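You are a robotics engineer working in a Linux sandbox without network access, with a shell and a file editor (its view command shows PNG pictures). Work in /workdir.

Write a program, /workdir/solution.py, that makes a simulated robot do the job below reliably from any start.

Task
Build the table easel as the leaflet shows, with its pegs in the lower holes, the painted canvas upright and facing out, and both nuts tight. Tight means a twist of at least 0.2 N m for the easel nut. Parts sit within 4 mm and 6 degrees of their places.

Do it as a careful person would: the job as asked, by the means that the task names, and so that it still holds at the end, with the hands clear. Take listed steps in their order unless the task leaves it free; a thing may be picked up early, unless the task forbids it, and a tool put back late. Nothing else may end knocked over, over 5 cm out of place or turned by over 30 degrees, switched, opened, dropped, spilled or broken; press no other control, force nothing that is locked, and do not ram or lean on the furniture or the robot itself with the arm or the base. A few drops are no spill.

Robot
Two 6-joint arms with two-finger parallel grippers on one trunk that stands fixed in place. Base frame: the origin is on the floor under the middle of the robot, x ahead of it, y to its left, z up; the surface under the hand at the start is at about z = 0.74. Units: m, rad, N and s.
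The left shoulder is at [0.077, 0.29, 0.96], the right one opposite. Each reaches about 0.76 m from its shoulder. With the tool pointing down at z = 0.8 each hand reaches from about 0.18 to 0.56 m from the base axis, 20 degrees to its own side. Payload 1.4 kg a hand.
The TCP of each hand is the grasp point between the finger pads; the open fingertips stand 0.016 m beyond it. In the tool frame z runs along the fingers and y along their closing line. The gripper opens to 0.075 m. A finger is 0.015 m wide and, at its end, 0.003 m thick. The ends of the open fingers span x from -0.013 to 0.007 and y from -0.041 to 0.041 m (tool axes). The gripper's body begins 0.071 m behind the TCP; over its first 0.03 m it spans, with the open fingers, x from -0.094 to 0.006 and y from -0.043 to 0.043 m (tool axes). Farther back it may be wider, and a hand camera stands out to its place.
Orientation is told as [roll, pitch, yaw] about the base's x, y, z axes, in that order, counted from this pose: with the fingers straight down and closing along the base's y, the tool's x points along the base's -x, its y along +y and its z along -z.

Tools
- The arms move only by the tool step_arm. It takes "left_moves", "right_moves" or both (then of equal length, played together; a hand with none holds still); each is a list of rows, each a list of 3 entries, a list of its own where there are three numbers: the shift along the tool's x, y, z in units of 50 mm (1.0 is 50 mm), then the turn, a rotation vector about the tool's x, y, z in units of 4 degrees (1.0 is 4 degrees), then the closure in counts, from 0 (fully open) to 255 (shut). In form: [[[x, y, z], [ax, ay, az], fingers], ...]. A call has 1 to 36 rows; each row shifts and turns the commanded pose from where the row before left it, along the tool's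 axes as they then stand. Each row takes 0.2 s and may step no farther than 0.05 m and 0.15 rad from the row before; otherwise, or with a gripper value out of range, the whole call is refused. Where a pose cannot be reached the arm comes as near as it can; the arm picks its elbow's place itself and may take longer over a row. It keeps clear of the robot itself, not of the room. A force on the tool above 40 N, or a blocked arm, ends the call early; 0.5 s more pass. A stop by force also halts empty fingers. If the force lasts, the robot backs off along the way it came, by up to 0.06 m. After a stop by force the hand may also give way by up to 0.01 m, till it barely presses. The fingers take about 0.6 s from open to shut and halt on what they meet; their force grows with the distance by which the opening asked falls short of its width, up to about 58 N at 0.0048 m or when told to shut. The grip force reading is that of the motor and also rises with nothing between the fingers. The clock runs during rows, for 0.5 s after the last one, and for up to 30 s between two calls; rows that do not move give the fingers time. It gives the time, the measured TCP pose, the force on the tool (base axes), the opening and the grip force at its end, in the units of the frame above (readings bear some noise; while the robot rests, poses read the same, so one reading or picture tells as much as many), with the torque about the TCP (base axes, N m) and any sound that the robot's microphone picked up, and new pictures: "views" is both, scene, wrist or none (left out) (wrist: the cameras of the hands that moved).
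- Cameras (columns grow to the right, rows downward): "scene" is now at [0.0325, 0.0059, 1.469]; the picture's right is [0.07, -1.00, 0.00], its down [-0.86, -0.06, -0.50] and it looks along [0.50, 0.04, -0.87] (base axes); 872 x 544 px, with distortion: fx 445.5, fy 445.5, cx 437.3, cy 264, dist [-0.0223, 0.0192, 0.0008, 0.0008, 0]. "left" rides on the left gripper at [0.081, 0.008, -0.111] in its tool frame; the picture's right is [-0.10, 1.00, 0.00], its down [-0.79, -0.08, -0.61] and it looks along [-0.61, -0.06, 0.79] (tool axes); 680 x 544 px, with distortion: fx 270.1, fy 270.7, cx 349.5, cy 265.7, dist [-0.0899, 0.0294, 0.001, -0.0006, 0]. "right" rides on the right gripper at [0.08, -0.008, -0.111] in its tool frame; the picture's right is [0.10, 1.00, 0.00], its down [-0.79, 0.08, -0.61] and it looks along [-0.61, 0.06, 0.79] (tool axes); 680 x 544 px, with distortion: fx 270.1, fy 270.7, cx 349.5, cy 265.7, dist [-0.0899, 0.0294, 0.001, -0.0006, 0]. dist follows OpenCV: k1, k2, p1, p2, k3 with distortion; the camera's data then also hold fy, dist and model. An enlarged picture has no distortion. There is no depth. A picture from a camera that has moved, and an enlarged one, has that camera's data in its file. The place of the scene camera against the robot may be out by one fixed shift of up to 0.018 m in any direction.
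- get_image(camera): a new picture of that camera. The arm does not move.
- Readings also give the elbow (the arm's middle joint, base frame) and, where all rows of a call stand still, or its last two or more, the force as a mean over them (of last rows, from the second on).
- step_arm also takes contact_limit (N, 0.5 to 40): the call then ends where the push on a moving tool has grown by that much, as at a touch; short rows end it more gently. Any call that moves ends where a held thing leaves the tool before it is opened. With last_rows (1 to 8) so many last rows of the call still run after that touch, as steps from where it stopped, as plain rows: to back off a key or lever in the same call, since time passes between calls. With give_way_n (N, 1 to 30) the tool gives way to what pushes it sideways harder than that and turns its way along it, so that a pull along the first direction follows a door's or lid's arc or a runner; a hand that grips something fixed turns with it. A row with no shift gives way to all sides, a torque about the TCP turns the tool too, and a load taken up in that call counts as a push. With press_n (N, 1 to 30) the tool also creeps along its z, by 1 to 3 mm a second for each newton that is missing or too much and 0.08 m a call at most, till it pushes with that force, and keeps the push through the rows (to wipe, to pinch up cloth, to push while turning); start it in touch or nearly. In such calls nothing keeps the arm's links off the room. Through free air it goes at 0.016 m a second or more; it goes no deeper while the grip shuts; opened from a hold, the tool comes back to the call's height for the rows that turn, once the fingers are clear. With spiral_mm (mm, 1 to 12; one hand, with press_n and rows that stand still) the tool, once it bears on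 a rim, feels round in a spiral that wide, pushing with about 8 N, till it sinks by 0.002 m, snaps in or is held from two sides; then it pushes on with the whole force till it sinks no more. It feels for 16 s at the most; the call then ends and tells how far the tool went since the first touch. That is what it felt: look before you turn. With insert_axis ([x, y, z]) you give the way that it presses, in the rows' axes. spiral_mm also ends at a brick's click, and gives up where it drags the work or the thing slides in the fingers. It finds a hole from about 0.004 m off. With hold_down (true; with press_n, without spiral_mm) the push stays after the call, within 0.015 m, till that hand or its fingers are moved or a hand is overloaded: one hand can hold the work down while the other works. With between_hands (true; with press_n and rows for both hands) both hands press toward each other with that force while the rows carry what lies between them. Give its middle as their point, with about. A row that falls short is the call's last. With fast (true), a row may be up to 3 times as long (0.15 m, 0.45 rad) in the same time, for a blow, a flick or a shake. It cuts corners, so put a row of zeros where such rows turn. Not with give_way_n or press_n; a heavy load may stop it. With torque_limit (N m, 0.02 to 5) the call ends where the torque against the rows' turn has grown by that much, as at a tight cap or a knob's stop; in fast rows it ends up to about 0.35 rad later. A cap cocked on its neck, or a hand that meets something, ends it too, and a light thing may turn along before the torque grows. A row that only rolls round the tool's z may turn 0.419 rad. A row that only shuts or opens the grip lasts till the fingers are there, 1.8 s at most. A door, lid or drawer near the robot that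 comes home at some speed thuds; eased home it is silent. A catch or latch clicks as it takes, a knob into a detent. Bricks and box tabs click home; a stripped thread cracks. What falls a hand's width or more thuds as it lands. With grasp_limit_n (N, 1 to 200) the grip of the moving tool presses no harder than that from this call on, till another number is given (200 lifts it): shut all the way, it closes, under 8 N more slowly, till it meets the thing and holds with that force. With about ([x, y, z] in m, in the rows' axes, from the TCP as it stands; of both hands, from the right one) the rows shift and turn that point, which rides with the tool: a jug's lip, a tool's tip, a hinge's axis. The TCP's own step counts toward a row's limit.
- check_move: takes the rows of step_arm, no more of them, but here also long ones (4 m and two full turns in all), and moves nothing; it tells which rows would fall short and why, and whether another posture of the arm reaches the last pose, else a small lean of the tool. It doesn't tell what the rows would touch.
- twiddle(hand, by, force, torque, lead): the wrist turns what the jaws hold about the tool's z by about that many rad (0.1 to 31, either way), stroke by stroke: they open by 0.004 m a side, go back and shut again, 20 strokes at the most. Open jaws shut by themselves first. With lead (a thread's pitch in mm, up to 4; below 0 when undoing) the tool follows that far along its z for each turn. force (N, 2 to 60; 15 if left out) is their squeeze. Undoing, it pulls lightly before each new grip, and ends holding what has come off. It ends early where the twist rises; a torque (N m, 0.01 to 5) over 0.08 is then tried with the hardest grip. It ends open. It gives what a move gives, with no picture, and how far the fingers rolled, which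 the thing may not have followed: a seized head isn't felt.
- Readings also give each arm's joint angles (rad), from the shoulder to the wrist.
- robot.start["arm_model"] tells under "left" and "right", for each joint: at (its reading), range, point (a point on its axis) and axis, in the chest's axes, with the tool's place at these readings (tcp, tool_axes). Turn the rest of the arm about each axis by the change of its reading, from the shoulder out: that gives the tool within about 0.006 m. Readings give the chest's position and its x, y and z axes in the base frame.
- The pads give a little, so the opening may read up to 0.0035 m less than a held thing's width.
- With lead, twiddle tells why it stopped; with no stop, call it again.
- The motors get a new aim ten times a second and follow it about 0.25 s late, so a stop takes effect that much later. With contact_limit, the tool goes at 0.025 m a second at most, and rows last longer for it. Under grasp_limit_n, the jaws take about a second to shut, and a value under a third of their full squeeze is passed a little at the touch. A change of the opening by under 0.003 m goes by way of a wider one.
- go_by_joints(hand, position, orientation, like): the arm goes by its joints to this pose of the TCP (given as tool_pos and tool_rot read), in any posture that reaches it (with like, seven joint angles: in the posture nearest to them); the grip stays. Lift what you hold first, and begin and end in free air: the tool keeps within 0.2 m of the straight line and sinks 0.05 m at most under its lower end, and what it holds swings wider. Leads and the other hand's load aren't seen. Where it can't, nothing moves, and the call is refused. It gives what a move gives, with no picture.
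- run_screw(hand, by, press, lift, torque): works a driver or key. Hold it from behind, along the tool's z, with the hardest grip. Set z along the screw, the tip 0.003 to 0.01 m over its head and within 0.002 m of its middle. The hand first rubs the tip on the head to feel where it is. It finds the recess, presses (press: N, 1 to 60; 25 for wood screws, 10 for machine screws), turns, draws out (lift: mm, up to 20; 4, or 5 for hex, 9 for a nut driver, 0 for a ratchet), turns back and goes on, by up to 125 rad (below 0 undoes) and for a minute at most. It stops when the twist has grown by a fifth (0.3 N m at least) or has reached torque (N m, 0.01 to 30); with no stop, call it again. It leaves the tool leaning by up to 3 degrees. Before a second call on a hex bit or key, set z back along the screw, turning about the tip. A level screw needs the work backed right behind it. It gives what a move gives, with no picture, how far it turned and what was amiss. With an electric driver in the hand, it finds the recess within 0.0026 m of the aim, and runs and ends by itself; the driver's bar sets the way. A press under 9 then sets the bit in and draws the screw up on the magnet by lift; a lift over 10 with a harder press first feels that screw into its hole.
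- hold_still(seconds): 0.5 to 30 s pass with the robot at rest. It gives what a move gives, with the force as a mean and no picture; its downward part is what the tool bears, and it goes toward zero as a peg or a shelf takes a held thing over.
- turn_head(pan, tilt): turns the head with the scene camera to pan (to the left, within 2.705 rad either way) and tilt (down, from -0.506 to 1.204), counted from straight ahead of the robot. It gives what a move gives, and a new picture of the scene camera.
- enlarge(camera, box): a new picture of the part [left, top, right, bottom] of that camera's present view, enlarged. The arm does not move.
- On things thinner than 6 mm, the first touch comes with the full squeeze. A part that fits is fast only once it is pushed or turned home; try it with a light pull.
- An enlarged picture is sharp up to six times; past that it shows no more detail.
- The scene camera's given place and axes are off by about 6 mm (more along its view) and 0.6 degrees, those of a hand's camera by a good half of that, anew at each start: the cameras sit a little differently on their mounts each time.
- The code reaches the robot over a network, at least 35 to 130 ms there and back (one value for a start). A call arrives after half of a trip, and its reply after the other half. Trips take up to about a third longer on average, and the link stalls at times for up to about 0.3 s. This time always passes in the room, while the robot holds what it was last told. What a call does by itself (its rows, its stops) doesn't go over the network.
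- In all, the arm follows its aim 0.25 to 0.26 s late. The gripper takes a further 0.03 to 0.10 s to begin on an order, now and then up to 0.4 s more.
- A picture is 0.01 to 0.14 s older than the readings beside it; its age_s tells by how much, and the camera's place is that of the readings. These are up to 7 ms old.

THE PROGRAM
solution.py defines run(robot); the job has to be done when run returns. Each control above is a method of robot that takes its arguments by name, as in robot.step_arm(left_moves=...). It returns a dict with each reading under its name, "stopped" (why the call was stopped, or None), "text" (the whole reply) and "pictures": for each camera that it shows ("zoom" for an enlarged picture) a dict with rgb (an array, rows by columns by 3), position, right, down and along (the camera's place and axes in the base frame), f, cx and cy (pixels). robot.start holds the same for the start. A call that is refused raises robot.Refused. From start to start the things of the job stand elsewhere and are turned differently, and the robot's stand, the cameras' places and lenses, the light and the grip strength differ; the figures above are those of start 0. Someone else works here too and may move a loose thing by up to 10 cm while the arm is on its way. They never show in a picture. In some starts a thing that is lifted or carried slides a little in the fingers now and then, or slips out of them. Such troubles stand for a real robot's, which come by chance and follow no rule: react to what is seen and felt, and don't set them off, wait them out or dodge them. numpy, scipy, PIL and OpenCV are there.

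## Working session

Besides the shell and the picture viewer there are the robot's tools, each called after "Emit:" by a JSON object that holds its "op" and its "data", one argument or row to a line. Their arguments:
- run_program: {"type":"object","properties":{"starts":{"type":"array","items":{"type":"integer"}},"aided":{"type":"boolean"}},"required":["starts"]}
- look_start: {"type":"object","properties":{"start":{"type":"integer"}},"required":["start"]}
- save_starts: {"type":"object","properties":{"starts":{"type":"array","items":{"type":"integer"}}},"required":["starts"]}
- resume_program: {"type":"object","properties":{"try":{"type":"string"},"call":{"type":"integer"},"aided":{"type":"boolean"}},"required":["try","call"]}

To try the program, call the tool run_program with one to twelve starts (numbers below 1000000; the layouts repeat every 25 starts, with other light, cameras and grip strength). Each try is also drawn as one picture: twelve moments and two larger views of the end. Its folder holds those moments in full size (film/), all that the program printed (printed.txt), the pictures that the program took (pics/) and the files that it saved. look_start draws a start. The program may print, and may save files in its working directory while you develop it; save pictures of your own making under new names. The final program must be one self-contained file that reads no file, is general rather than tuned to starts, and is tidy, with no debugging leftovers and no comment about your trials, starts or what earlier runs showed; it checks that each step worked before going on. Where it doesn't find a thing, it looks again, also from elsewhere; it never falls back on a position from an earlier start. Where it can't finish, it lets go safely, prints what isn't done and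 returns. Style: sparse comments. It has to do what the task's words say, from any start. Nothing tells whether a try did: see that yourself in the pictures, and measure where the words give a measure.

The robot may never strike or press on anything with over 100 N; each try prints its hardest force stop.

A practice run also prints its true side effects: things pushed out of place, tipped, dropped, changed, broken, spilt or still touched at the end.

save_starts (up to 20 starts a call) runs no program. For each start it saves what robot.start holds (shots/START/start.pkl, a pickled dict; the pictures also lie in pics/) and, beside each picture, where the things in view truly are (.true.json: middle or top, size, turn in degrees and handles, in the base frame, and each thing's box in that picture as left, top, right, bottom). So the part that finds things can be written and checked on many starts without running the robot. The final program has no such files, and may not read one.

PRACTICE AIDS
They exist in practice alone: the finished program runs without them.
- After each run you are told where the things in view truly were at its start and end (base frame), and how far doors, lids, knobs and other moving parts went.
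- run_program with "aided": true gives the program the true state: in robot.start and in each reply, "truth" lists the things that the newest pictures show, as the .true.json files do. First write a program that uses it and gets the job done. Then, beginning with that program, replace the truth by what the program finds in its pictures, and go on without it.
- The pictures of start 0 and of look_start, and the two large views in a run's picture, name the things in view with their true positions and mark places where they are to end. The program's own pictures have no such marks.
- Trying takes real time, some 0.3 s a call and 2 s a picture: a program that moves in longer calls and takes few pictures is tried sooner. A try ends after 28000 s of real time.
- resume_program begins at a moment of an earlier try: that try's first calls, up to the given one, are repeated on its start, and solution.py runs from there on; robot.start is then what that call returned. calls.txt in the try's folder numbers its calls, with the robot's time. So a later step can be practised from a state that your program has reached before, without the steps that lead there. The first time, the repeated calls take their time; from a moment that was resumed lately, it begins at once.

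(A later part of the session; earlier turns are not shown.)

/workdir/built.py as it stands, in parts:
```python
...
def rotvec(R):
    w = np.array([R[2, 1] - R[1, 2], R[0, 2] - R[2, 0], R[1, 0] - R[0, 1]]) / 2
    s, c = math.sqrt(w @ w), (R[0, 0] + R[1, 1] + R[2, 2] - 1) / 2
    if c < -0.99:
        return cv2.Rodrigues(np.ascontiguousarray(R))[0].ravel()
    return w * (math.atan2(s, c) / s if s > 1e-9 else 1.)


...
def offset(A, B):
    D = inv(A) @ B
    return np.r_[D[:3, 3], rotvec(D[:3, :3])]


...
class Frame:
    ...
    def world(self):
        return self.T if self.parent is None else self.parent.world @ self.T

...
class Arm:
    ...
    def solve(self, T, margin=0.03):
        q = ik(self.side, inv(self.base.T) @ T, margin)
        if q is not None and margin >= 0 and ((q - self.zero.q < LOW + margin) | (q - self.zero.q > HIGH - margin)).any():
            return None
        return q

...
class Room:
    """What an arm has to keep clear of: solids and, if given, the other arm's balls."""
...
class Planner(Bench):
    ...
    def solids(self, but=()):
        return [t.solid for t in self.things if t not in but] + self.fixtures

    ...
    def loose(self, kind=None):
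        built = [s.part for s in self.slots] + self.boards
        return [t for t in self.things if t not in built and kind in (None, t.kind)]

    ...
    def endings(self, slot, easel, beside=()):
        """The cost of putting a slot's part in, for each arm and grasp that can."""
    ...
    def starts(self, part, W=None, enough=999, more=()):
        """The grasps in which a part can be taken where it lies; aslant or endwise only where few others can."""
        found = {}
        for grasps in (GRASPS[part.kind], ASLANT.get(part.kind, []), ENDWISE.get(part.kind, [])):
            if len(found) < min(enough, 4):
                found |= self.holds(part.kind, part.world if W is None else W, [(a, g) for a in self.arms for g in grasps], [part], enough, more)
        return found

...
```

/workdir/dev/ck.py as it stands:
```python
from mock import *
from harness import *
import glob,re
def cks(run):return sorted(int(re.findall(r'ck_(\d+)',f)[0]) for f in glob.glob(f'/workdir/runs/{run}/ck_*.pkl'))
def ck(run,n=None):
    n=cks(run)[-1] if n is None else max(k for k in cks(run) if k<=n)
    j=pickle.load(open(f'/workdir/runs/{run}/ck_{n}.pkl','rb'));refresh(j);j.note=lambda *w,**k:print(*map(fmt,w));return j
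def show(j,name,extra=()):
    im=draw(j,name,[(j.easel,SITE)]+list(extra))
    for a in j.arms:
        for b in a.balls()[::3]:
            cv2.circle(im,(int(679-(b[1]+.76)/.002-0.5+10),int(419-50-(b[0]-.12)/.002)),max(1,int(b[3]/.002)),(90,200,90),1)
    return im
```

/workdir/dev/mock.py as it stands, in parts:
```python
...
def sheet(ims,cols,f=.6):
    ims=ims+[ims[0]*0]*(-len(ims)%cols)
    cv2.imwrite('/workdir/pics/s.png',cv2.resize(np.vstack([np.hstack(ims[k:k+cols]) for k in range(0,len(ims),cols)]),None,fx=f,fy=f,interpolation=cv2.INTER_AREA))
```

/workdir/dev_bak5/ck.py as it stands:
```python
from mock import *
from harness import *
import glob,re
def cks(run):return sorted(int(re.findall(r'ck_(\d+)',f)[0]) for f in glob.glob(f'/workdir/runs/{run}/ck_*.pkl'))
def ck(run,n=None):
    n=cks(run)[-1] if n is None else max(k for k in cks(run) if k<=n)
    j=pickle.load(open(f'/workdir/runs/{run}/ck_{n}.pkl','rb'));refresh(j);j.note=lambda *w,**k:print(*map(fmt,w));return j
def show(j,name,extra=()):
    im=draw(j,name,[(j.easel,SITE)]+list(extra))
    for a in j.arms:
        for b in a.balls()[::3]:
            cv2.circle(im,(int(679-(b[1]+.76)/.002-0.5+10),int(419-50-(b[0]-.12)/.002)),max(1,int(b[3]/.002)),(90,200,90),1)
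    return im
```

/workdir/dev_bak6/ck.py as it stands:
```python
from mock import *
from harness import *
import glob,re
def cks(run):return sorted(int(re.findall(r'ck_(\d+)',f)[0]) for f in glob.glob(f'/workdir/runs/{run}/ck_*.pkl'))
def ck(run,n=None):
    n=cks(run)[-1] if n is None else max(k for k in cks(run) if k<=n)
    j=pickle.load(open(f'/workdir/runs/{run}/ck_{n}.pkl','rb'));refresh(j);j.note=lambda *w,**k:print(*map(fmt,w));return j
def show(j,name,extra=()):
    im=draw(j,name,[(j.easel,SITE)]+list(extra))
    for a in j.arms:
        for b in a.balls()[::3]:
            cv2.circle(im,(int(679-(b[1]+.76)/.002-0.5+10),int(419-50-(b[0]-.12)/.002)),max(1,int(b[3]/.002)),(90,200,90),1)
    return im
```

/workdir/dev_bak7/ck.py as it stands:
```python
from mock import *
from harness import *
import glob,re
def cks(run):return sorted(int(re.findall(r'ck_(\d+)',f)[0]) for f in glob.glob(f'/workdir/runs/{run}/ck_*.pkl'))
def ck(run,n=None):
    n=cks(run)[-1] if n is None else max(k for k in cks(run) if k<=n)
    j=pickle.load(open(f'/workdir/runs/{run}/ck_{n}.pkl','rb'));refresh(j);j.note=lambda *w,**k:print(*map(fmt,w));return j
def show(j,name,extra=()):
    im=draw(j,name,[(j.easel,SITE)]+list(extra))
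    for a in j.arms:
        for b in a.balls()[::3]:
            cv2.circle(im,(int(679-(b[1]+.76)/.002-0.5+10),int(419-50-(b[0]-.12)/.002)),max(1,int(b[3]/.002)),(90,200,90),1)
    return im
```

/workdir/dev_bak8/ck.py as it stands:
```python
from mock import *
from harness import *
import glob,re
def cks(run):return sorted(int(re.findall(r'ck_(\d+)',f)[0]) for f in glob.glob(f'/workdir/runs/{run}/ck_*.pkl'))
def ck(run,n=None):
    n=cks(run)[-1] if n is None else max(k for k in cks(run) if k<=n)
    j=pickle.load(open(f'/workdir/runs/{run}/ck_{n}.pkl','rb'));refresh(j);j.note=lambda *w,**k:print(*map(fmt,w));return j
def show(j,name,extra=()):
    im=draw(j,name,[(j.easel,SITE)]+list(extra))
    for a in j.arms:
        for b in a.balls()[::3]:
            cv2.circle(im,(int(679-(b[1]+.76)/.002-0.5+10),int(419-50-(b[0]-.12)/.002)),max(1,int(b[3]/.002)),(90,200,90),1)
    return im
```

Emit:
{"op": "run_program", "data": {
  "starts": [200,201,203,207,209,212,214,215,219,221,223,224]
}}

```text
start 200: the program ran to its end; ended at 2086 s after 1106 calls; force stops 0; side effects: easel nut2 on the floor; picture: runs/043_start200/film.png
truly, at the start (base frame, m): easel cross rail middle [0.596, 0.052, 0.749], turned 14.0 degrees; easel foot middle [0.489, -0.385, 0.77], turned -3.0 degrees; easel upright middle [0.349, 0.362, 0.76], turned 1.0 degrees; ledge peg middle [0.377, -0.238, 0.752], turned -91.0 degrees; easel foot middle [0.415, -0.073, 0.771], turned 37.0 degrees; easel upright middle [0.399, 0.363, 0.76], turned 1.0 degrees; ledge peg middle [0.376, -0.293, 0.752], turned -91.0 degrees; easel ledge middle [0.661, 0.233, 0.75], turned 89.0 degrees; painted canvas middle [0.609, -0.213, 0.81], turned -91.0 degrees; easel head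 rail middle [0.507, 0.275, 0.757], turned 32.0 degrees; easel nut middle [0.579, -0.338, 0.75], turned -72.0 degrees; easel nut middle [0.304, -0.184, 0.747], turned 134.0 degrees; green rag middle [0.423, -0.643, 0.758], its own corners [[0.356, -0.704, 0.743], [0.392, -0.632, 0.741], [0.453, -0.515, 0.741], [0.414, -0.69, 0.744]], 27% lying open; upright board middle [0.474, 0.365, 0.747], turned -89.0 degrees; canvas board middle [0.491, -0.21, 0.758], turned -91.0 degrees
truly, at the end (base frame, m): easel cross rail middle [0.421, 0.108, 0.749], turned 25.0 degrees; easel foot middle [0.383, 0.048, 0.766], turned 26.0 degrees; easel upright middle [0.49, 0.1, 0.877], turned 24.0 degrees; easel foot middle [0.49, 0.099, 0.766], turned 24.0 degrees; easel upright middle [0.383, 0.048, 0.877], turned 26.0 degrees; easel ledge middle [0.443, 0.059, 0.841], turned 25.0 degrees; painted canvas middle [0.439, 0.067, 0.909], turned 25.0 degrees; easel head rail middle [0.431, 0.085, 0.976], turned 26.0 degrees; easel nut middle [0.48, 0.121, 0.992], turned -7.0 degrees; green rag middle [0.423, -0.643, 0.758], its own corners [[0.356, -0.704, 0.743], [0.392, -0.632, 0.741], [0.453, -0.515, 0.741], [0.414, -0.69, 0.744]], 27% lying open
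end 1106 2086 s sim, 3331 s real

start 201: the program ran to its end; ended at 1744 s after 1060 calls; force stops 0; side effects: easel foot1 is still touched; easel nut2 is still touched; picture: runs/043_start201/film.png
truly, at the start (base frame, m): easel cross rail middle [0.513, 0.002, 0.749], turned 133.0 degrees; easel foot middle [0.448, -0.174, 0.772], turned -55.0 degrees; easel upright middle [0.355, 0.325, 0.76], turned 0.0 degrees; ledge peg middle [0.344, -0.276, 0.752], turned -89.0 degrees; easel foot middle [0.68, -0.095, 0.766], turned -158.0 degrees; easel upright middle [0.405, 0.325, 0.76], turned 0.0 degrees; ledge peg middle [0.345, -0.331, 0.752], turned -89.0 degrees; easel ledge middle [0.588, 0.329, 0.764], turned -23.0 degrees; painted canvas middle [0.575, -0.243, 0.81], turned -89.0 degrees; easel head rail middle [0.39, 0.134, 0.747], turned -179.0 degrees; easel nut middle [0.51, -0.437, 0.747], turned -73.0 degrees; easel nut middle [0.595, -0.116, 0.75], turned -139.0 degrees; canvas board middle [0.457, -0.245, 0.758], turned -89.0 degrees; upright board middle [0.48, 0.325, 0.747], turned -90.0 degrees
truly, at the end (base frame, m): easel cross rail middle [0.43, 0.075, 0.749], turned -163.0 degrees; easel foot middle [0.384, 0.023, 0.766], turned 18.0 degrees; easel upright middle [0.499, 0.054, 0.877], turned 15.0 degrees; easel foot middle [0.498, 0.056, 0.766], turned 17.0 degrees; easel upright middle [0.385, 0.021, 0.877], turned 15.0 degrees; easel ledge middle [0.446, 0.022, 0.841], turned 16.0 degrees; painted canvas middle [0.444, 0.029, 0.909], turned 16.0 degrees; easel head rail middle [0.439, 0.046, 0.977], turned 17.0 degrees; easel nut middle [0.493, 0.073, 0.993], turned 16.0 degrees; easel nut middle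 [0.379, 0.04, 0.993], turned -100.0 degrees; canvas board middle [0.452, -0.245, 0.758], turned -90.0 degrees; upright board middle [0.48, 0.325, 0.747], turned -90.0 degrees
end 1060 1744 s sim, 3332 s real

start 203: the program ran to its end; ended at 1840 s after 1133 calls; force stops 0; side effects: easel nut2 is still touched; picture: runs/043_start203/film.png
truly, at the start (base frame, m): easel cross rail middle [0.617, 0.04, 0.749], turned -91.0 degrees; easel foot middle [0.489, -0.14, 0.772], turned -78.0 degrees; easel upright middle [0.366, 0.372, 0.76], turned 1.0 degrees; ledge peg middle [0.367, -0.225, 0.752], turned -90.0 degrees; easel foot middle [0.426, 0.093, 0.766], turned -154.0 degrees; easel upright middle [0.416, 0.373, 0.76], turned 1.0 degrees; ledge peg middle [0.367, -0.28, 0.752], turned -90.0 degrees; easel ledge middle [0.494, 0.373, 0.764], turned -89.0 degrees; painted canvas middle [0.598, -0.195, 0.81], turned -90.0 degrees; easel head rail middle [0.562, 0.297, 0.757], turned 85.0 degrees; easel nut middle [0.718, 0.041, 0.747], turned 34.0 degrees; easel nut middle [0.503, -0.252, 0.753], turned -103.0 degrees; green rag middle [0.423, -0.643, 0.758], its own corners [[0.356, -0.705, 0.743], [0.392, -0.633, 0.741], [0.452, -0.515, 0.741], [0.413, -0.69, 0.744]], 27% lying open; upright board middle [0.491, 0.373, 0.747], turned -89.0 degrees; canvas board middle [0.48, -0.195, 0.758], turned -90.0 degrees
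truly, at the end (base frame, m): easel cross rail middle [0.419, 0.114, 0.749], turned 20.0 degrees; easel foot middle [0.374, 0.059, 0.766], turned 19.0 degrees; easel upright middle [0.487, 0.1, 0.877], turned 18.0 degrees; easel foot middle [0.487, 0.099, 0.766], turned 19.0 degrees; easel upright middle [0.374, 0.06, 0.877], turned 18.0 degrees; easel ledge middle [0.436, 0.064, 0.841], turned 20.0 degrees; painted canvas middle [0.432, 0.073, 0.909], turned 20.0 degrees; easel head rail middle [0.426, 0.092, 0.976], turned 20.0 degrees; easel nut middle [0.367, 0.083, 0.992], turned -3.0 degrees; green rag middle [0.423, -0.643, 0.758], its own corners [[0.356, -0.705, 0.743], [0.392, -0.633, 0.741], [0.452, -0.515, 0.741], [0.413, -0.69, 0.744]], 27% lying open; canvas board middle [0.46, -0.193, 0.758], turned -86.0 degrees; upright board middle [0.491, 0.373, 0.747], turned -89.0 degrees
end 1133 1840 s sim, 3349 s real

start 207: the program ran to its end; ended at 1887 s after 1126 calls; force stops 0; side effects: none; picture: runs/043_start207/film.png
truly, at the start (base frame, m): easel cross rail middle [0.412, 0.059, 0.749], turned -31.0 degrees; easel foot middle [0.409, -0.075, 0.766], turned 78.0 degrees; easel upright middle [0.355, 0.275, 0.76], turned 0.0 degrees; ledge peg middle [0.382, -0.316, 0.752], turned -91.0 degrees; easel foot middle [0.617, 0.005, 0.766], turned -110.0 degrees; easel upright middle [0.405, 0.275, 0.76], turned 0.0 degrees; ledge peg middle [0.381, -0.371, 0.752], turned -91.0 degrees; easel ledge middle [0.5, 0.303, 0.764], turned 88.0 degrees; painted canvas middle [0.614, -0.29, 0.81], turned -91.0 degrees; easel head rail middle [0.676, 0.167, 0.747], turned -93.0 degrees; easel nut middle [0.58, -0.362,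 0.753], turned 90.0 degrees; easel nut middle [0.506, -0.328, 0.753], turned 104.0 degrees; upright board middle [0.48, 0.275, 0.747], turned -90.0 degrees; canvas board middle [0.496, -0.288, 0.758], turned -91.0 degrees
truly, at the end (base frame, m): easel cross rail middle [0.419, 0.032, 0.749], turned 17.0 degrees; easel foot middle [0.487, 0.013, 0.766], turned 16.0 degrees; easel upright middle [0.374, -0.023, 0.877], turned 16.0 degrees; easel foot middle [0.374, -0.021, 0.766], turned 18.0 degrees; easel upright middle [0.487, 0.012, 0.877], turned 16.0 degrees; easel ledge middle [0.435, -0.02, 0.841], turned 17.0 degrees; painted canvas middle [0.432, -0.013, 0.909], turned 17.0 degrees; easel head rail middle [0.428, 0.005, 0.977], turned 18.0 degrees; easel nut middle [0.368, -0.002, 0.993], turned -163.0 degrees; easel nut middle [0.481, 0.032, 0.992], turned 164.0 degrees; green rag middle [0.423, -0.743, 0.758], its own corners [[0.356, -0.805, 0.743], [0.392, -0.733, 0.741], [0.452, -0.615, 0.741], [0.413, -0.79, 0.744]], 27% lying open
end 1126 1886 s sim, 3318 s real

start 209: the program ran to its end; ended at 1322 s after 586 calls; force stops 0; side effects: none; picture: runs/043_start209/film.png
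truly, at the start (base frame, m): easel cross rail middle [0.397, -0.1, 0.749], turned -99.0 degrees; easel foot middle [0.702, -0.325, 0.766], turned -180.0 degrees; easel upright middle [0.384, 0.229, 0.76], turned -4.0 degrees; ledge peg middle [0.417, -0.375, 0.752], turned -90.0 degrees; easel foot middle [0.562, -0.214, 0.77], turned -89.0 degrees; easel upright middle [0.434, 0.226, 0.76], turned -4.0 degrees; ledge peg middle [0.417, -0.43, 0.752], turned -90.0 degrees; easel ledge middle [0.509, 0.164, 0.764], turned 78.0 degrees; painted canvas middle [0.648, -0.345, 0.81], turned -90.0 degrees; easel head rail middle [0.649, 0.125, 0.755], turned -16.0 degrees; easel nut middle [0.469, -0.152, 0.747], turned -176.0 degrees; easel nut middle [0.609, -0.413, 0.753], turned 121.0 degrees; upright board middle [0.509, 0.221, 0.747], turned -94.0 degrees; canvas board middle [0.53, -0.345, 0.758], turned -90.0 degrees
truly, at the end (base frame, m): easel cross rail middle [0.469, -0.015, 0.749], turned -170.0 degrees; easel foot middle [0.702, -0.325, 0.766], turned -180.0 degrees; easel upright middle [0.384, 0.229, 0.76], turned -4.0 degrees; ledge peg middle [0.417, -0.375, 0.752], turned -90.0 degrees; easel foot middle [0.535, -0.042, 0.766], turned 10.0 degrees; easel upright middle [0.434, 0.226, 0.76], turned -4.0 degrees; ledge peg middle [0.417, -0.43, 0.752], turned -90.0 degrees; easel ledge middle [0.519, 0.444, 0.753], turned -2.0 degrees; painted canvas middle [0.648, -0.345, 0.81], turned -90.0 degrees; easel head rail middle [0.649, 0.125, 0.755], turned -16.0 degrees; easel nut middle [0.457, -0.307, 0.753], turned -6.0 degrees; easel nut middle [0.609, -0.413, 0.753], turned 121.0 degrees
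t), slot)
                ~~~~~~~~~~^^^^^^
  File "/workdir/dev/job.py", line 117, in fetch
    raise Trouble('no grasp was found for the %s' % slot.kind)
arm.Trouble: no grasp was found for the foot

end 586 1322 s sim, 2075 s real

start 212: the program ran to its end; ended at 1795 s after 1075 calls; force stops 0; side effects: easel foot1 is still touched; easel nut2 is still touched; picture: runs/043_start212/film.png
truly, at the start (base frame, m): easel cross rail middle [0.389, 0.097, 0.749], turned -71.0 degrees; easel foot middle [0.627, 0.061, 0.766], turned -146.0 degrees; easel upright middle [0.347, 0.4, 0.76], turned 7.0 degrees; ledge peg middle [0.388, -0.203, 0.752], turned -87.0 degrees; easel foot middle [0.451, -0.14, 0.772], turned -87.0 degrees; easel upright middle [0.397, 0.406, 0.76], turned 7.0 degrees; ledge peg middle [0.391, -0.258, 0.752], turned -87.0 degrees; easel ledge middle [0.484, 0.374, 0.764], turned -83.0 degrees; painted canvas middle [0.618, -0.163, 0.81], turned -87.0 degrees; easel head rail middle [0.634, 0.286, 0.752], turned 138.0 degrees; easel nut middle [0.502, 0.13, 0.747], turned -11.0 degrees; easel nut middle [0.443, -0.232, 0.753], turned -51.0 degrees; green rag middle [0.423, -0.593, 0.758], its own corners [[0.356, -0.655, 0.743], [0.392, -0.583, 0.741], [0.452, -0.465, 0.741], [0.413, -0.64, 0.744]], 27% lying open; upright board middle [0.471, 0.415, 0.747], turned -83.0 degrees; canvas board middle [0.5, -0.168, 0.758], turned -87.0 degrees
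truly, at the end (base frame, m): easel cross rail middle [0.426, 0.14, 0.749], turned 22.0 degrees; easel foot middle [0.385, 0.083, 0.766], turned 22.0 degrees; easel upright middle [0.496, 0.125, 0.877], turned 20.0 degrees; easel foot middle [0.495, 0.127, 0.766], turned 21.0 degrees; easel upright middle [0.386, 0.081, 0.878], turned 19.0 degrees; easel ledge middle [0.447, 0.089, 0.841], turned 21.0 degrees; painted canvas middle [0.443, 0.095, 0.909], turned 22.0 degrees; easel head rail middle [0.438, 0.112, 0.977], turned 22.0 degrees; easel nut middle [0.379, 0.1, 0.993], turned -31.0 degrees; canvas board middle [0.469, -0.168, 0.758], turned -81.0 degrees; upright board middle [0.471, 0.415, 0.747], turned -83.0 degrees
end 1075 1795 s sim, 3333 s real

start 214: the program ran to its end; ended at 1785 s after 1063 calls; force stops 0; side effects: easel nut2 is still touched; picture: runs/043_start214/film.png
truly, at the start (base frame, m): easel cross rail middle [0.341, 0.101, 0.749], turned 103.0 degrees; easel foot middle [0.487, 0.183, 0.766], turned -88.0 degrees; easel upright middle [0.37, 0.367, 0.76], turned -1.0 degrees; ledge peg middle [0.35, -0.22, 0.752], turned -93.0 degrees; easel foot middle [0.551, 0.03, 0.766], turned 42.0 degrees; easel upright middle [0.42, 0.366, 0.76], turned -1.0 degrees; ledge peg middle [0.348, -0.275, 0.752], turned -93.0 degrees; easel ledge middle [0.561, 0.277, 0.756], turned -164.0 degrees; painted canvas middle [0.582, -0.202, 0.81], turned -93.0 degrees; easel head rail middle [0.674, 0.432, 0.752], turned -25.0 degrees; easel nut middle [0.66, -0.047, 0.747], turned 20.0 degrees; easel nut middle [0.661, -0.179, 0.747], turned 121.0 degrees; canvas board middle [0.465, -0.196, 0.758], turned -93.0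 degrees; upright board middle [0.495, 0.365, 0.747], turned -91.0 degrees
truly, at the end (base frame, m): easel cross rail middle [0.417, 0.109, 0.749], turned -156.0 degrees; easel foot middle [0.376, 0.05, 0.766], turned 22.0 degrees; easel upright middle [0.487, 0.099, 0.877], turned 23.0 degrees; easel foot middle [0.487, 0.099, 0.766], turned 23.0 degrees; easel upright middle [0.377, 0.051, 0.877], turned 22.0 degrees; easel ledge middle [0.438, 0.06, 0.841], turned 24.0 degrees; painted canvas middle [0.432, 0.067, 0.909], turned 24.0 degrees; easel head rail middle [0.428, 0.086, 0.977], turned 25.0 degrees; easel nut middle [0.478, 0.121, 0.992], turned 46.0 degrees; easel nut middle [0.369, 0.072, 0.993], turned -133.0 degrees; canvas board middle [0.431, -0.194, 0.758], turned -86.0 degrees; green rag middle [0.423, -0.643, 0.758], its own corners [[0.356, -0.704, 0.743], [0.392, -0.632, 0.741], [0.453, -0.515, 0.741], [0.414, -0.69, 0.744]], 27% lying open; upright board middle [0.494, 0.365, 0.747], turned -91.0 degrees
end 1063 1785 s sim, 3331 s real

start 215: the program ran to its end; ended at 1832 s after 1111 calls; force stops 0; side effects: none; picture: runs/043_start215/film.png
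truly, at the start (base frame, m): easel cross rail middle [0.491, 0.084, 0.749], turned 153.0 degrees; easel foot middle [0.444, -0.11, 0.772], turned -91.0 degrees; easel upright middle [0.341, 0.376, 0.76], turned -2.0 degrees; ledge peg middle [0.376, -0.234, 0.752], turned -91.0 degrees; easel foot middle [0.462, -0.397, 0.769], turned -158.0 degrees; easel upright middle [0.391, 0.374, 0.76], turned -2.0 degrees; ledge peg middle [0.375, -0.289, 0.752], turned -91.0 degrees; easel ledge middle [0.539, 0.367, 0.765], turned 115.0 degrees; painted canvas middle [0.608, -0.209, 0.81], turned -91.0 degrees; easel head rail middle [0.549, 0.227, 0.75], turned 3.0 degrees; easel nut middle [0.301, -0.339, 0.747], turned 44.0 degrees; easel nut middle [0.36, 0.059, 0.747], turned 22.0 degrees; canvas board middle [0.49, -0.207, 0.758], turned -91.0 degrees; upright board middle [0.466, 0.371, 0.747], turned -92.0 degrees
truly, at the end (base frame, m): easel cross rail middle [0.427, 0.094, 0.749], turned -161.0 degrees; easel foot middle [0.383, 0.04, 0.766], turned 20.0 degrees; easel upright middle [0.383, 0.04, 0.877], turned 20.0 degrees; ledge peg middle [0.502, 0.058, 0.825], turned 23.0 degrees; easel foot middle [0.495, 0.078, 0.766], turned 17.0 degrees; easel upright middle [0.495, 0.078, 0.877], turned 17.0 degrees; easel ledge middle [0.444, 0.044, 0.841], turned 19.0 degrees; painted canvas middle [0.44, 0.051, 0.909], turned 18.0 degrees; easel head rail middle [0.434, 0.071, 0.976], turned 19.0 degrees; easel nut middle [0.488, 0.101, 0.992], turned 69.0 degrees; easel nut middle [0.39, 0.119, 0.753], turned -155.0 degrees; green rag middle [0.423, -0.643, 0.758], its own corners [[0.356, -0.705, 0.743], [0.392, -0.633, 0.741], [0.452, -0.515, 0.741],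 [0.413, -0.69, 0.744]], 27% lying open; upright board middle [0.466, 0.371, 0.747], turned -92.0 degrees
end 1111 1832 s sim, 3332 s real

start 219: the program ran to its end; ended at 1704 s after 1029 calls; force stops 0; side effects: none; picture: runs/043_start219/film.png
truly, at the start (base frame, m): easel cross rail middle [0.566, 0.09, 0.749], turned 5.0 degrees; easel foot middle [0.431, -0.101, 0.769], turned -13.0 degrees; easel upright middle [0.311, 0.269, 0.76], turned 2.0 degrees; ledge peg middle [0.317, -0.325, 0.752], turned -90.0 degrees; easel foot middle [0.308, -0.077, 0.766], turned -25.0 degrees; easel upright middle [0.361, 0.27, 0.76], turned 2.0 degrees; ledge peg middle [0.317, -0.38, 0.752], turned -90.0 degrees; easel ledge middle [0.439, 0.272, 0.764], turned -88.0 degrees; painted canvas middle [0.548, -0.295, 0.81], turned -90.0 degrees; easel head rail middle [0.632, 0.273, 0.754], turned 149.0 degrees; easel nut middle [0.608, -0.085, 0.747], turned -177.0 degrees; easel nut middle [0.368, -0.236, 0.753], turned 138.0 degrees; canvas board middle [0.43, -0.295, 0.758], turned -90.0 degrees; upright board middle [0.436, 0.272, 0.747], turned -88.0 degrees
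truly, at the end (base frame, m): easel cross rail middle [0.434, 0.033, 0.749], turned 11.0 degrees; easel foot middle [0.383, -0.015, 0.766], turned 12.0 degrees; easel upright middle [0.5, 0.007, 0.877], turned 10.0 degrees; easel foot middle [0.5, 0.009, 0.766], turned 11.0 degrees; easel upright middle [0.384, -0.017, 0.877], turned 10.0 degrees; easel ledge middle [0.445, -0.02, 0.841], turned 12.0 degrees; painted canvas middle [0.446, -0.012, 0.909], turned 12.0 degrees; easel head rail middle [0.44, 0.004, 0.977], turned 13.0 degrees; easel nut middle [0.379, 0.003, 0.993], turned -94.0 degrees; easel nut middle [0.496, 0.027, 0.993], turned -135.0 degrees; green rag middle [0.373, -0.743, 0.758], its own corners [[0.306, -0.805, 0.743], [0.342, -0.733, 0.741], [0.402, -0.615, 0.741], [0.363, -0.79, 0.744]], 27% lying open
end 1029 1704 s sim, 3171 s real

start 221: the program ran to its end; ended at 1839 s after 1063 calls; force stops 0; side effects: none; picture: runs/043_start221/film.png
truly, at the start (base frame, m): easel cross rail middle [0.627, -0.021, 0.749], turned -27.0 degrees; easel foot middle [0.431, -0.173, 0.772], turned 160.0 degrees; easel upright middle [0.35, 0.275, 0.76], turned -7.0 degrees; ledge peg middle [0.373, -0.322, 0.752], turned -89.0 degrees; easel foot middle [0.369, -0.006, 0.766], turned 82.0 degrees; easel upright middle [0.399, 0.269, 0.76], turned -7.0 degrees; ledge peg middle [0.373, -0.377, 0.752], turned -89.0 degrees; easel ledge middle [0.478, 0.185, 0.763], turned 74.0 degrees; painted canvas middle [0.603, -0.29, 0.81], turned -89.0 degrees; easel head rail middle [0.551, 0.352, 0.753], turned -15.0 degrees; easel nut middle [0.407, -0.419, 0.75], turned 67.0 degrees; easel nut middle [0.385, -0.473,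 0.747], turned -56.0 degrees; canvas board middle [0.485, -0.292, 0.758], turned -89.0 degrees; upright board middle [0.474, 0.26, 0.747], turned -97.0 degrees
truly, at the end (base frame, m): easel cross rail middle [0.43, 0.049, 0.749], turned 6.0 degrees; easel foot middle [0.493, 0.018, 0.766], turned 5.0 degrees; easel upright middle [0.492, 0.017, 0.877], turned 6.0 degrees; ledge peg middle [0.376, -0.016, 0.825], turned 29.0 degrees; easel foot middle [0.374, 0.005, 0.766], turned 6.0 degrees; easel upright middle [0.375, 0.004, 0.877], turned 4.0 degrees; ledge peg middle [0.494, -0.004, 0.825], turned 9.0 degrees; easel ledge middle [0.435, -0.005, 0.841], turned 6.0 degrees; painted canvas middle [0.434, 0.003, 0.909], turned 6.0 degrees; easel head rail middle [0.432, 0.021, 0.977], turned 7.0 degrees; easel nut middle [0.372, 0.025, 0.992], turned 140.0 degrees; canvas board middle [0.451, -0.289, 0.758], turned -82.0 degrees; upright board middle [0.474, 0.26, 0.747], turned -97.0 degrees; table easel leaflet middle [0.843, -0.032, 0.873], turned -90.0 degrees
end 1063 1839 s sim, 3330 s real

start 223: the program ran to its end; ended at 1882 s after 1117 calls; force stops 0; side effects: easel foot2 is still touched; easel nut2 is still touched; picture: runs/043_start223/film.png
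truly, at the start (base frame, m): easel cross rail middle [0.539, 0.044, 0.749], turned 167.0 degrees; easel foot middle [0.475, -0.224, 0.772], turned -43.0 degrees; easel upright middle [0.332, 0.353, 0.76], turned -1.0 degrees; ledge peg middle [0.367, -0.224, 0.752], turned -90.0 degrees; easel foot middle [0.56, -0.414, 0.766], turned 103.0 degrees; easel upright middle [0.382, 0.352, 0.76], turned -1.0 degrees; ledge peg middle [0.367, -0.279, 0.752], turned -90.0 degrees; easel ledge middle [0.45, 0.272, 0.762], turned -95.0 degrees; painted canvas middle [0.598, -0.195, 0.81], turned -90.0 degrees; easel head rail middle [0.614, 0.336, 0.756], turned -35.0 degrees; easel nut middle [0.365, 0.122, 0.747], turned -51.0 degrees; easel nut middle [0.514, -0.027, 0.747], turned -146.0 degrees; upright board middle [0.457, 0.351, 0.747], turned -91.0 degrees; green rag middle [0.423, -0.643, 0.758], its own corners [[0.356, -0.704, 0.743], [0.392, -0.632, 0.741], [0.453, -0.515, 0.741], [0.414, -0.69, 0.744]], 27% lying open; canvas board middle [0.48, -0.195, 0.758], turned -90.0 degrees
truly, at the end (base frame, m): easel cross rail middle [0.43, 0.105, 0.749], turned -157.0 degrees; easel foot middle [0.499, 0.094, 0.766], turned 22.0 degrees; easel upright middle [0.499, 0.094, 0.877], turned 22.0 degrees; easel foot middle [0.39, 0.047, 0.766], turned 23.0 degrees; easel upright middle [0.39, 0.047, 0.877], turned 22.0 degrees; easel ledge middle [0.451, 0.055, 0.841], turned 23.0 degrees; painted canvas middle [0.449, 0.064, 0.909], turned 23.0 degrees; easel head rail middle [0.44, 0.081, 0.976], turned 24.0 degrees; easel nut middle [0.382, 0.068, 0.992], turned -63.0 degrees; canvas board middle [0.458, -0.194, 0.758], turned -85.0 degrees; upright board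 middle [0.457, 0.351, 0.747], turned -91.0 degrees
end 1117 1882 s sim, 3331 s real

start 224: the program ran to its end; ended at 525 s after 335 calls; force stops 0; side effects: none; picture: runs/043_start224/film.png
truly, at the start (base frame, m): easel cross rail middle [0.407, -0.025, 0.749], turned 8.0 degrees; easel foot middle [0.591, -0.084, 0.766], turned 141.0 degrees; easel upright middle [0.387, 0.252, 0.76], turned 12.0 degrees; ledge peg middle [0.367, -0.325, 0.752], turned -90.0 degrees; easel foot middle [0.441, -0.359, 0.772], turned 179.0 degrees; easel upright middle [0.436, 0.263, 0.76], turned 12.0 degrees; ledge peg middle [0.367, -0.38, 0.752], turned -90.0 degrees; easel ledge middle [0.547, 0.221, 0.764], turned 94.0 degrees; painted canvas middle [0.598, -0.295, 0.81], turned -90.0 degrees; easel head rail middle [0.65, 0.113, 0.75], turned 58.0 degrees; easel nut middle [0.311, -0.141, 0.747], turned -36.0 degrees; easel nut middle [0.681, -0.227, 0.747], turned -113.0 degrees; canvas board middle [0.48, -0.295, 0.758], turned -90.0 degrees; upright board middle [0.509, 0.279, 0.747], turned -78.0 degrees
truly, at the end (base frame, m): easel cross rail middle [0.432, 0.037, 0.749], turned 20.0 degrees; easel foot middle [0.389, -0.019, 0.766], turned 20.0 degrees; easel upright middle [0.501, 0.022, 0.877], turned 20.0 degrees; ledge peg middle [0.367, -0.325, 0.752], turned -90.0 degrees; easel foot middle [0.501, 0.022, 0.766], turned 20.0 degrees; easel upright middle [0.388, -0.019, 0.877], turned 20.0 degrees; ledge peg middle [0.367, -0.38, 0.752], turned -90.0 degrees; easel ledge middle [0.547, 0.221, 0.764], turned 94.0 degrees; painted canvas middle [0.598, -0.295, 0.81], turned -90.0 degrees; easel head rail middle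 [0.465, -0.225, 0.753], turned -2.0 degrees; easel nut middle [0.311, -0.141, 0.747], turned -36.0 degrees; easel nut middle [0.681, -0.227, 0.747], turned -113.0 degrees; green rag middle [0.423, -0.743, 0.758], its own corners [[0.356, -0.805, 0.743], [0.392, -0.733, 0.741], [0.452, -0.615, 0.741], [0.413, -0.79, 0.744]], 27% lying open
ot), slot)
                ~~~~~~~~~~^^^^^^
  File "/workdir/dev/job.py", line 117, in fetch
    raise Trouble('no grasp was found for the %s' % slot.kind)
arm.Trouble: no grasp was found for the peg

end 335 506 s sim, 1001 s real
```

```bash
cd /workdir/dev; cp -r /workdir/dev /workdir/dev_bak9; for s in 200 201 203 207 209 212 214 215 219 221 223 224; do echo "== $s: $(grep 'MARK \(prepared\|done\|started\|seated\|finished\)' ../runs/043_start$s/log.txt | awk '{printf "%s%s@%s ", substr($4,1,2), substr($5,1,2), $2}' | sed 's/do//g; s/1[23]@/@/g')"; grep "TROUBLE\|STOPPED\|SOUND\|ASTRAY" ../runs/043_start$s/log.txt | cut -c1-110 | awk '!/STOPPED.*tor/' | uniq -f2 -c | head -12; done
```

```text
== 200: pr@72s ra@181s fo@227s fo@290s up@362s up@437s pe@537s pe@614s le@688s ca@869s he@966s st@1040s se@1289s nu@1343s 
      1 448 738s SOUND ['heard: thud, thud']
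      3 904 1559s TROUBLE the nut is not to be found
== 201: pr@77s ra@201s fo@278s fo@341s up@403s up@474s pe@593s pe@701s le@797s ca@895s he@980s st@1057s se@1320s nu@1379s st@1443s se@1679s 
      1 121 221s STOPPED step_arm stopped in row 12 (left hand): the held thing left the tool; the commanded pose is n
      1 121 221s TROUBLE the foot slipped out of the fingers
== 203: pr@74s ra@287s fo@325s fo@401s up@468s up@552s pe@649s pe@752s le@874s ca@1010s he@1163s st@1250s se@1488s nu@1542s st@1614s 
== 207: pr@74s ra@353s fo@407s fo@454s up@498s up@548s pe@636s pe@711s le@851s ca@987s he@1067s st@1170s se@1437s nu@1496s st@1565s se@1802s nu@1866s fi@1886s 
      1 99 193s STOPPED step_arm stopped in row 3 (right hand): the arm was blocked (hand on something outside); the c
      1 99 193s TROUBLE the right arm was stopped: stopped in row 3 (right hand): the arm was blocked (hand on somethi
      1 666 1093s TROUBLE a part is not where it was
      1 1126 1886s ASTRAY []
== 209: pr@188s ra@284s fo@326s 
      8 100 235s TROUBLE a part is not where it was
      1 582 1307s TROUBLE no grasp was found for the foot
      1     try:j.build();j.note('ASTRAY',j.astray())
== 212: pr@76s ra@144s fo@237s fo@314s up@361s up@413s pe@523s pe@601s le@728s ca@881s he@1034s st@1119s se@1365s nu@1426s st@1511s se@1754s 
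== 214: pr@86s ra@277s fo@331s fo@411s up@466s up@524s pe@604s pe@710s le@847s ca@975s he@1069s st@1202s se@1445s nu@1496s st@1589s 
      1 911 1512s TROUBLE a part is not where it was
== 215: pr@75s ra@137s fo@232s fo@306s up@371s up@417s pe@529s pe@619s le@750s ca@881s he@964s st@1070s st@1224s se@1486s nu@1541s 
      1 698 1103s SOUND ['heard: thud']
      1 731 1135s TROUBLE the fingers missed the nut
      2 1011 1632s TROUBLE a part is not where it was
== 219: pr@77s ra@183s fo@224s fo@294s up@353s up@402s pe@514s pe@626s le@717s ca@804s he@928s st@1001s se@1256s nu@1309s st@1377s se@1624s nu@1682s fi@1704s 
      1 1029 1704s ASTRAY []
== 221: pr@75s ra@223s fo@384s fo@451s up@520s up@591s pe@695s pe@777s le@867s ca@1005s he@1082s st@1152s se@1440s nu@1493s st@1569s se@1824s 
      1 146 266s TROUBLE the foot is not to be seen in the hand
      1 185 305s TROUBLE the foot does not go home
== 223: pr@76s ra@181s fo@357s fo@417s up@471s up@527s pe@726s pe@806s le@900s ca@1042s he@1161s st@1240s se@1479s nu@1531s st@1612s se@1845s 
      1 44 97s STOPPED step_arm stopped in row 12 (left hand): the held thing left the tool; the commanded pose is now
      1 44 97s TROUBLE the ledge slipped out of the fingers
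      1 116 219s STOPPED step_arm stopped in row 6 (right hand): the held thing left the tool; the commanded pose is n
      1 116 219s TROUBLE the nut slipped out of the fingers
      1 137 255s TROUBLE a part is not where it was
      1 658 1081s STOPPED step_arm stopped in row 11 (left hand): the held thing left the tool; the commanded pose is 
      1 658 1081s TROUBLE the head slipped out of the fingers
== 224: pr@73s ra@166s fo@235s fo@332s up@398s up@478s 
      8 275 478s TROUBLE no grasp was found for the peg
      1     try:j.build();j.note('ASTRAY',j.astray())
```

```bash
cd /workdir/dev; export OMP_NUM_THREADS=1 OPENBLAS_NUM_THREADS=1; f(){ grep -v "relocate" ../runs/043_start$1/log.txt | cut -c1-${4:-150} | awk -v a=$2 -v b=$3 '$2+0>=a && $2+0<=b'; }; f 200 688 790; echo; f 215 1020 1140 | grep -v "seen\|stroke"; f 215 1541 1900 | grep -v MARK| head -30; cat > t3.py <<'E'
from ck import *
sheet([show(ck(r,n),r) for r,n in(('043_start200',440),('043_start224',276),('043_start209',100),('043_start215',1011))],2,.85)
j=ck('043_start224',276);s=j.slots[5];E=j.endings(s,j.easel);print(len(E),[len(j.starts(p)) for p in j.loose('peg')])
print([(a.name,np.round(g.T[:3,2],2).tolist()) for a,g in E])
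for p in j.loose('peg'):print(p.middle,[(a.name,np.round(g.T[:3,2],2).tolist()) for a,g in j.starts(p)])
E
timeout 60 python t3.py
```

```text
433 688s placed [-0.6 -0.4 -0.6|-0.1 0.0 -0.3]
433 688s MARK done ledge 12:41:53 cpu 67 rss 227
447 735s take canvas [1.1 1.0 -1.0|-0.2 0.1 -0.1]
448 738s SOUND ['heard: thud, thud']
448 738s drawn right 15 [-1.6 -60.2 0.0|-0.0 -0.0 13.7] [1.6 -5.5 0.8|1.7 0.3 0.4]
451 741s board [-3.1 -63.8 -0.0|0.0 -0.0 13.0]
460 751s found [('nut', array([ 0.5856, -0.3298,  0.7474]))] missing ['nut']
468 778s take canvas [-0.4 0.5 -0.7|-0.0 -0.3 -0.1]
469 781s drawn right 8 [0.0 32.0 0.0|0.0 0.0 0.0] [0.1 3.1 -2.6|-1.0 0.1 -0.0]
472 784s board [-13.9 -30.5 -0.0|0.0 -0.0 12.1]

630 1025s MARK over nut 12:52:01 cpu 120 rss 283
644 1037s shove 6.1 1.5 0 [-0.4 0.1 6.7|0.1 0.2 0.0] [-1.8  1.1  0.5]
648 1041s pulled 0.0055 [-1.0 0.7 11.4|0.1 0.3 -77.3] [10.8222 10.4613]
670 1061s shove 6.1 1.5 0 [-1.5 0.3 5.2|0.0 0.3 0.0] [ 0.  -0.3 -0.6]
674 1065s pulled 0.0055 [-1.9 2.4 5.9|0.0 0.6 -77.3] [5.4785 5.1556]
677 1070s MARK started 12:54:05 cpu 125 rss 283
677 1070s twirl left 2.468 [-0.309   0.     -0.9511]
686 1085s height [53.309   1.1652 16.5436] [-0.8551  1.3555  3.1035] 1 2
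694 1094s height [53.461   0.9767 16.4329] [-0.848   1.3794  3.1105] 1 1
698 1103s SOUND ['heard: thud']
704 1110s height [53.5842  0.974  16.037 ] [-0.8506  1.3835  2.6941] 1 1
715 1119s height [53.6727  0.9525 15.9095] [-0.849   1.3885  2.6974] 1 1
724 1126s height [53.736   0.9435 15.7337] [-0.8459  1.3912  2.7011] 1 1
731 1135s TROUBLE the fingers missed the nut
731 1135s MARK trouble 12:55:45 cpu 133 rss 283
736 1139s MARK recovered 12:55:53 cpu 133 rss 283
983 1562s found [] missing ['nut']
988 1576s found [] missing ['nut']
996 1598s found [] missing ['nut']
1000 1605s found [] missing ['nut']
1007 1623s found [('nut', array([0.3889, 0.1328, 0.756 ]))] missing []
1007 1623s fetch nut left 0.8519 22 [0.0065 0.0065 0.0197] [-0.2876 -0.2876 -0.9135]
1011 1632s TROUBLE a part is not where it was
1021 1644s found [] missing ['nut']
1027 1644s found [] missing ['nut']
1032 1659s found [] missing ['nut']
1039 1679s found [] missing ['nut']
1046 1702s found [('nut', array([0.3846, 0.1295, 0.7595]))] missing []
1046 1702s fetch nut left 1.325 5 [0.0094 0.0094 0.0178] [-0.4912 -0.4912 -0.7193]
1051 1714s TROUBLE a part is not where it was
1051 1714s confine [0.4 -0.2 0.3|-0.7 0.4 0.1] [0.5 0.5 0.3|1.3 1.7 1.7]
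1061 1725s found [] missing ['nut']
1067 1725s found [] missing ['nut']
1072 1740s found [] missing ['nut']
1079 1761s found [] missing ['nut']
1083 1772s found [] missing ['nut']
1089 1791s found [('nut', array([0.3863, 0.1307, 0.749 ]))] missing []
1089 1791s drag nut left 3 [ 0.2702 -0.4207 -0.866 ] [0.3843 0.1339 0.771 ] [0.4214 0.1437 0.771 ]
1103 1817s dragged [ 2.4904  0.9418 -4.4123] [ 0.6 -0.6 -1.6]
1111 1832s REAL TIME UP
13 [0, 0]
[('right', [0.0, 0.26, -0.97]), ('right', [0.0, 0.42, -0.91]), ('right', [0.0, 0.57, -0.82]), ('right', [0.0, 0.67, -0.74]), ('right', [0.0, 0.77, -0.64]), ('right', [0.0, 0.77, -0.64]), ('right', [0.0, 0.26, -0.97]), ('right', [0.0, 0.42, -0.91]), ('right', [0.0, 0.57, -0.82]), ('right', [0.0, 0.67, -0.74]), ('right', [0.0, 0.77, -0.64]), ('right', [0.0, 0.77, -0.64]), ('right', [0.0, 0.67, -0.74])]
[ 0.3645 -0.3126  0.7526] []
[ 0.3647 -0.368   0.7526] []
```

View /workdir/pics/s.png

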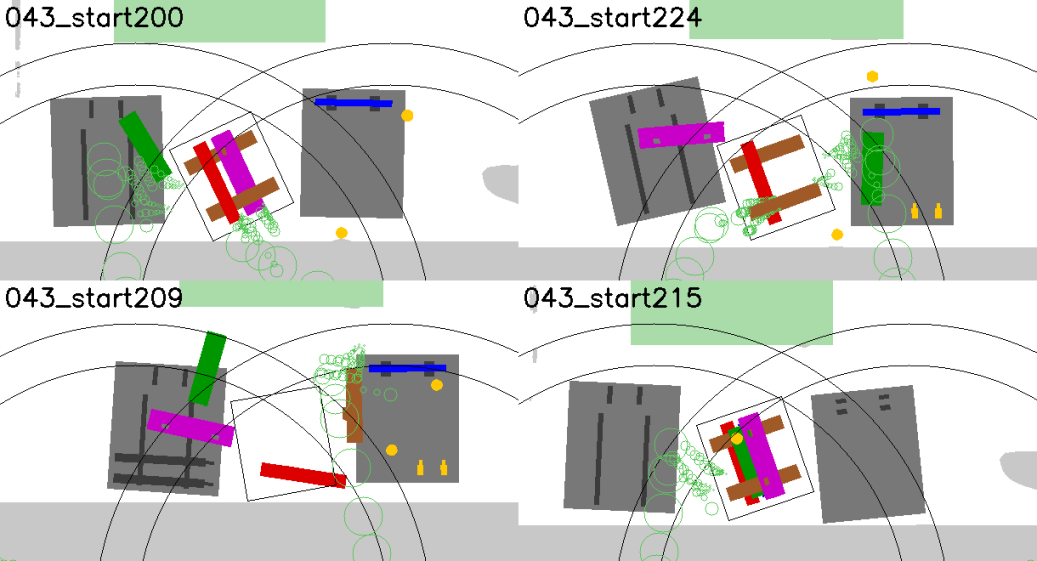

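```bash
cd /workdir/dev; export OMP_NUM_THREADS=1 OPENBLAS_NUM_THREADS=1; f(){ grep -v "relocate" ../runs/043_start$1/log.txt | cut -c1-${4:-150} | awk -v a=$2 -v b=$3 '$2+0>=a && $2+0<=b'; }; grep -h "pulled" -B1 ../runs/043_start*/log.txt | grep -v "^--" | cut -d' ' -f3- | cut -c1-75 | paste - - | sed 's/shove 6.1 1.5 0//' | cut -c1-30,50-150; f 209 180 620 170| grep -v "MARK\|feel\|seen\|shove\|width\|settle\|peck\|take" | head -24; f 207 150 200 | grep -v MARK; cat > t3.py <<'E'
from ck import *
j=ck('043_start224',276)
for p in j.loose('peg'):
    print(offset(j.boards[1].world,p.world)*[1e3,1e3,1e3,57,57,57],j.boards[1].world[2,3],np.degrees(rotvec(inv(j.boards[1].world)[:3,:3]@p.world[:3,:3])))
    a=j.arms[1]
    for g in GRASPS['peg'][::3]:
        T=p.world@g.T;q=a.solve(T,.035)
        if q is not None:print(np.round(g.T[:3,2],2),'%.4f'%Room(a,j.solids()).gap(q,g.open),'%.4f'%Room(a,j.solids([j.boards[1]])).gap(q,g.open),end='; ')
E
timeout 60 python t3.py
```

```text
 [-1.1 -1.1 6.0|-0.1 0.2 -0.1]ulled 0.0075 [-1.9 -0.9 13.8|-0.3 0.6 -47.6] [5.0273]
 [-1.3 0.2 6.2|-0.0 0.3 0.1] [led 0.0095 [-0.7 0.2 16.0|-0.1 0.6 -62.5] [4.6236 3.9687]
 [-0.2 -0.4 6.4|-0.1 -0.0 -0.0led 0.0095 [0.2 0.9 8.2|-0.6 0.2 -77.0] [6.1805]
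 [-0.2 0.4 6.1|0.0 0.0 -0.0] [led 0.0095 [-1.7 2.6 10.9|0.3 1.0 -77.0] [5.4675 4.5101]
 [0.9 -1.4 6.2|-0.0 -0.1 0.0] d 0.0075 [-0.6 0.0 8.8|-0.3 0.7 -77.2] [5.9581 7.4902]
 [-0.5 0.0 6.0|-0.0 -0.2 -0.0]ed 0.0095 [-0.7 -0.1 12.4|-0.4 0.7 -77.2] [5.2247]
 [0.1 -0.1 7.7|0.1 -0.0 -0.0] d 0.0095 [-1.3 1.3 9.8|-0.4 0.8 -77.1] [6.1071]
 [-0.5 -0.4 5.5|0.0 0.1 -0.0] lled 0.0095 [-0.4 -0.0 12.9|0.0 0.3 -77.1] [7.6167 4.7557]
 [0.1 0.5 5.9|0.2 -0.0 0.1] [-ed 0.0095 [1.3 2.8 9.4|0.8 0.1 -62.4] [7.672  5.8374]
 [0.6 -0.8 6.6|0.1 0.0 0.0] [-ed 0.0075 [-0.5 1.2 11.3|0.1 0.4 -76.8] [5.891  4.8197]
 [-0.2 -0.8 6.5|0.0 -0.1 -0.1]ulled 0.0095 [-1.3 -0.1 9.0|-0.6 0.7 -77.1] [5.7431]
 [-0.4 0.1 6.7|0.1 0.2 0.0] [-ed 0.0055 [-1.0 0.7 11.4|0.1 0.3 -77.3] [10.8222 10.4613]
 [-1.5 0.3 5.2|0.0 0.3 0.0] [ ed 0.0055 [-1.9 2.4 5.9|0.0 0.6 -77.3] [5.4785 5.1556]
 [-1.5 -0.2 6.1|-0.0 0.2 0.0] lled 0.0095 [-1.4 0.6 8.3|-0.6 0.7 -55.1] [5.4089]
 [-0.6 0.8 6.2|0.1 0.2 -0.0] [led 0.0075 [-0.4 2.8 9.9|0.4 0.8 -76.7] [5.1975 4.5131]
 [-0.2 -0.2 6.2|-0.1 0.1 -0.0]ed 0.0075 [-1.6 0.4 9.9|-0.5 0.9 -77.0] [5.8376]
 [-1.6 -0.3 5.7|-0.0 -0.0 0.1]ulled 0.0075 [-1.3 -0.2 13.0|-0.5 0.4 -69.6] [4.5008]
 [0.4 -0.6 6.7|0.0 -0.0 -0.1] lled 0.0095 [-2.1 0.6 7.7|-1.1 0.6 -76.8] [5.3911]
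 [-0.0 0.2 6.0|-0.1 0.1 0.0] [led 0.0075 [-0.9 1.2 10.7|0.2 0.5 -77.0] [5.8888 5.1528]
 [0.6 -0.0 7.2|0.1 -0.3 -0.0] lled 0.0095 [-0.1 0.8 8.3|-0.6 0.7 -76.9] [6.1695 7.4778]
72 181s found [] missing ['foot']
75 188s found [('foot', array([ 0.7026, -0.3187,  0.7712]))] missing []
75 188s site [ 0.47 -0.01  0.74] 0.1745
75 188s aside nut right 3.682 0 [ 0.462  -0.3025  0.746 ] 2.963
91 217s down [0.9 -0.1 -0.4|0.0 -0.4 0.1]
95 220s drag foot right 13 [ 0.6592 -0.1148 -0.7431] [ 0.6973 -0.2382  0.7776] [ 0.5972 -0.049   0.7776]
100 235s TROUBLE a part is not where it was
109 249s found [] missing ['foot']
109 249s fetch rail right 0.2277 35 [-0.007   0.      0.0205] [ 0.2588  0.     -0.9659]
128 281s down [0.9 -0.0 0.4|0.1 -0.3 -0.1]
132 284s fetch foot right 0.9412 9 [0.     0.0194 0.0199] [ 0.     0.5   -0.866]
146 306s vantage 0.8257 0.6924 36
166 326s placed [0.5 -0.7 0.1|0.3 -0.2 -0.2]
175 340s found [] missing ['foot']
180 356s found [('foot', array([ 0.7033, -0.3187,  0.7681]))] missing []
180 356s drag foot right 15 [ 0.6593 -0.1145 -0.7431] [ 0.6948 -0.2381  0.7744] [ 0.5873 -0.0168  0.7744]
184 368s TROUBLE a part is not where it was
198 386s found [] missing ['foot']
198 386s aside ledge left 3.776 0 [0.5205 0.4598 0.74  ] -0.02557
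216 423s down [2.3 0.7 3.0|0.2 -0.7 -0.0]
228 435s found [] missing ['foot']
233 451s found [] missing ['foot']
241 475s found [] missing ['foot']
248 496s found [] missing ['foot']
80 151s down [0.5 -0.0 1.4|-0.0 -0.1 -0.0]
84 154s drag head right 8 [ 0.5804  0.6427 -0.5   ] [0.6716 0.0953 0.7681] [ 0.5865 -0.0106  0.7681]
99 193s STOPPED step_arm stopped in row 3 (right hand): the arm was blocked (hand on something outside); the commanded pose is now the measured one
99 193s TROUBLE the right arm was stopped: stopped in row 3 (right hand): the arm was blocked (hand on something outside); the commanded pose is now t
105 199s drag head left 8 [ 0.4995 -0.0223 -0.866 ] [0.6764 0.106  0.7718] [0.5897 0.0104 0.7718]
[  29.5109 -110.6905    8.1643    1.5136   -0.3061    0.9747] 0.7445826314067014 [ 1.5214 -0.3077  0.9798]
[ 0.    0.67 -0.74] -0.0010 0.0069; [ 0.    0.26 -0.97] -0.0013 0.0069; [ 0.   -0.42 -0.91] -0.0012 0.0068; [ 0.    0.77 -0.64] -0.0011 0.0069; [ 0.    0.42 -0.91] -0.0012 0.0069; [ 0.   -0.26 -0.97] -0.0013 0.0069; [  84.9569 -110.8028    8.3644    0.3082   -0.3622    0.0937] 0.7445826314067014 [ 0.3098 -0.3641  0.0942]
[ 0.    0.67 -0.74] -0.0005 0.0069; [ 0.    0.26 -0.97] -0.0008 0.0069; [ 0.   -0.42 -0.91] -0.0010 0.0068; [ 0.    0.77 -0.64] -0.0006 0.0069; [ 0.    0.42 -0.91] -0.0006 0.0069; [ 0.   -0.26 -0.97] -0.0010 0.0069; 
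```

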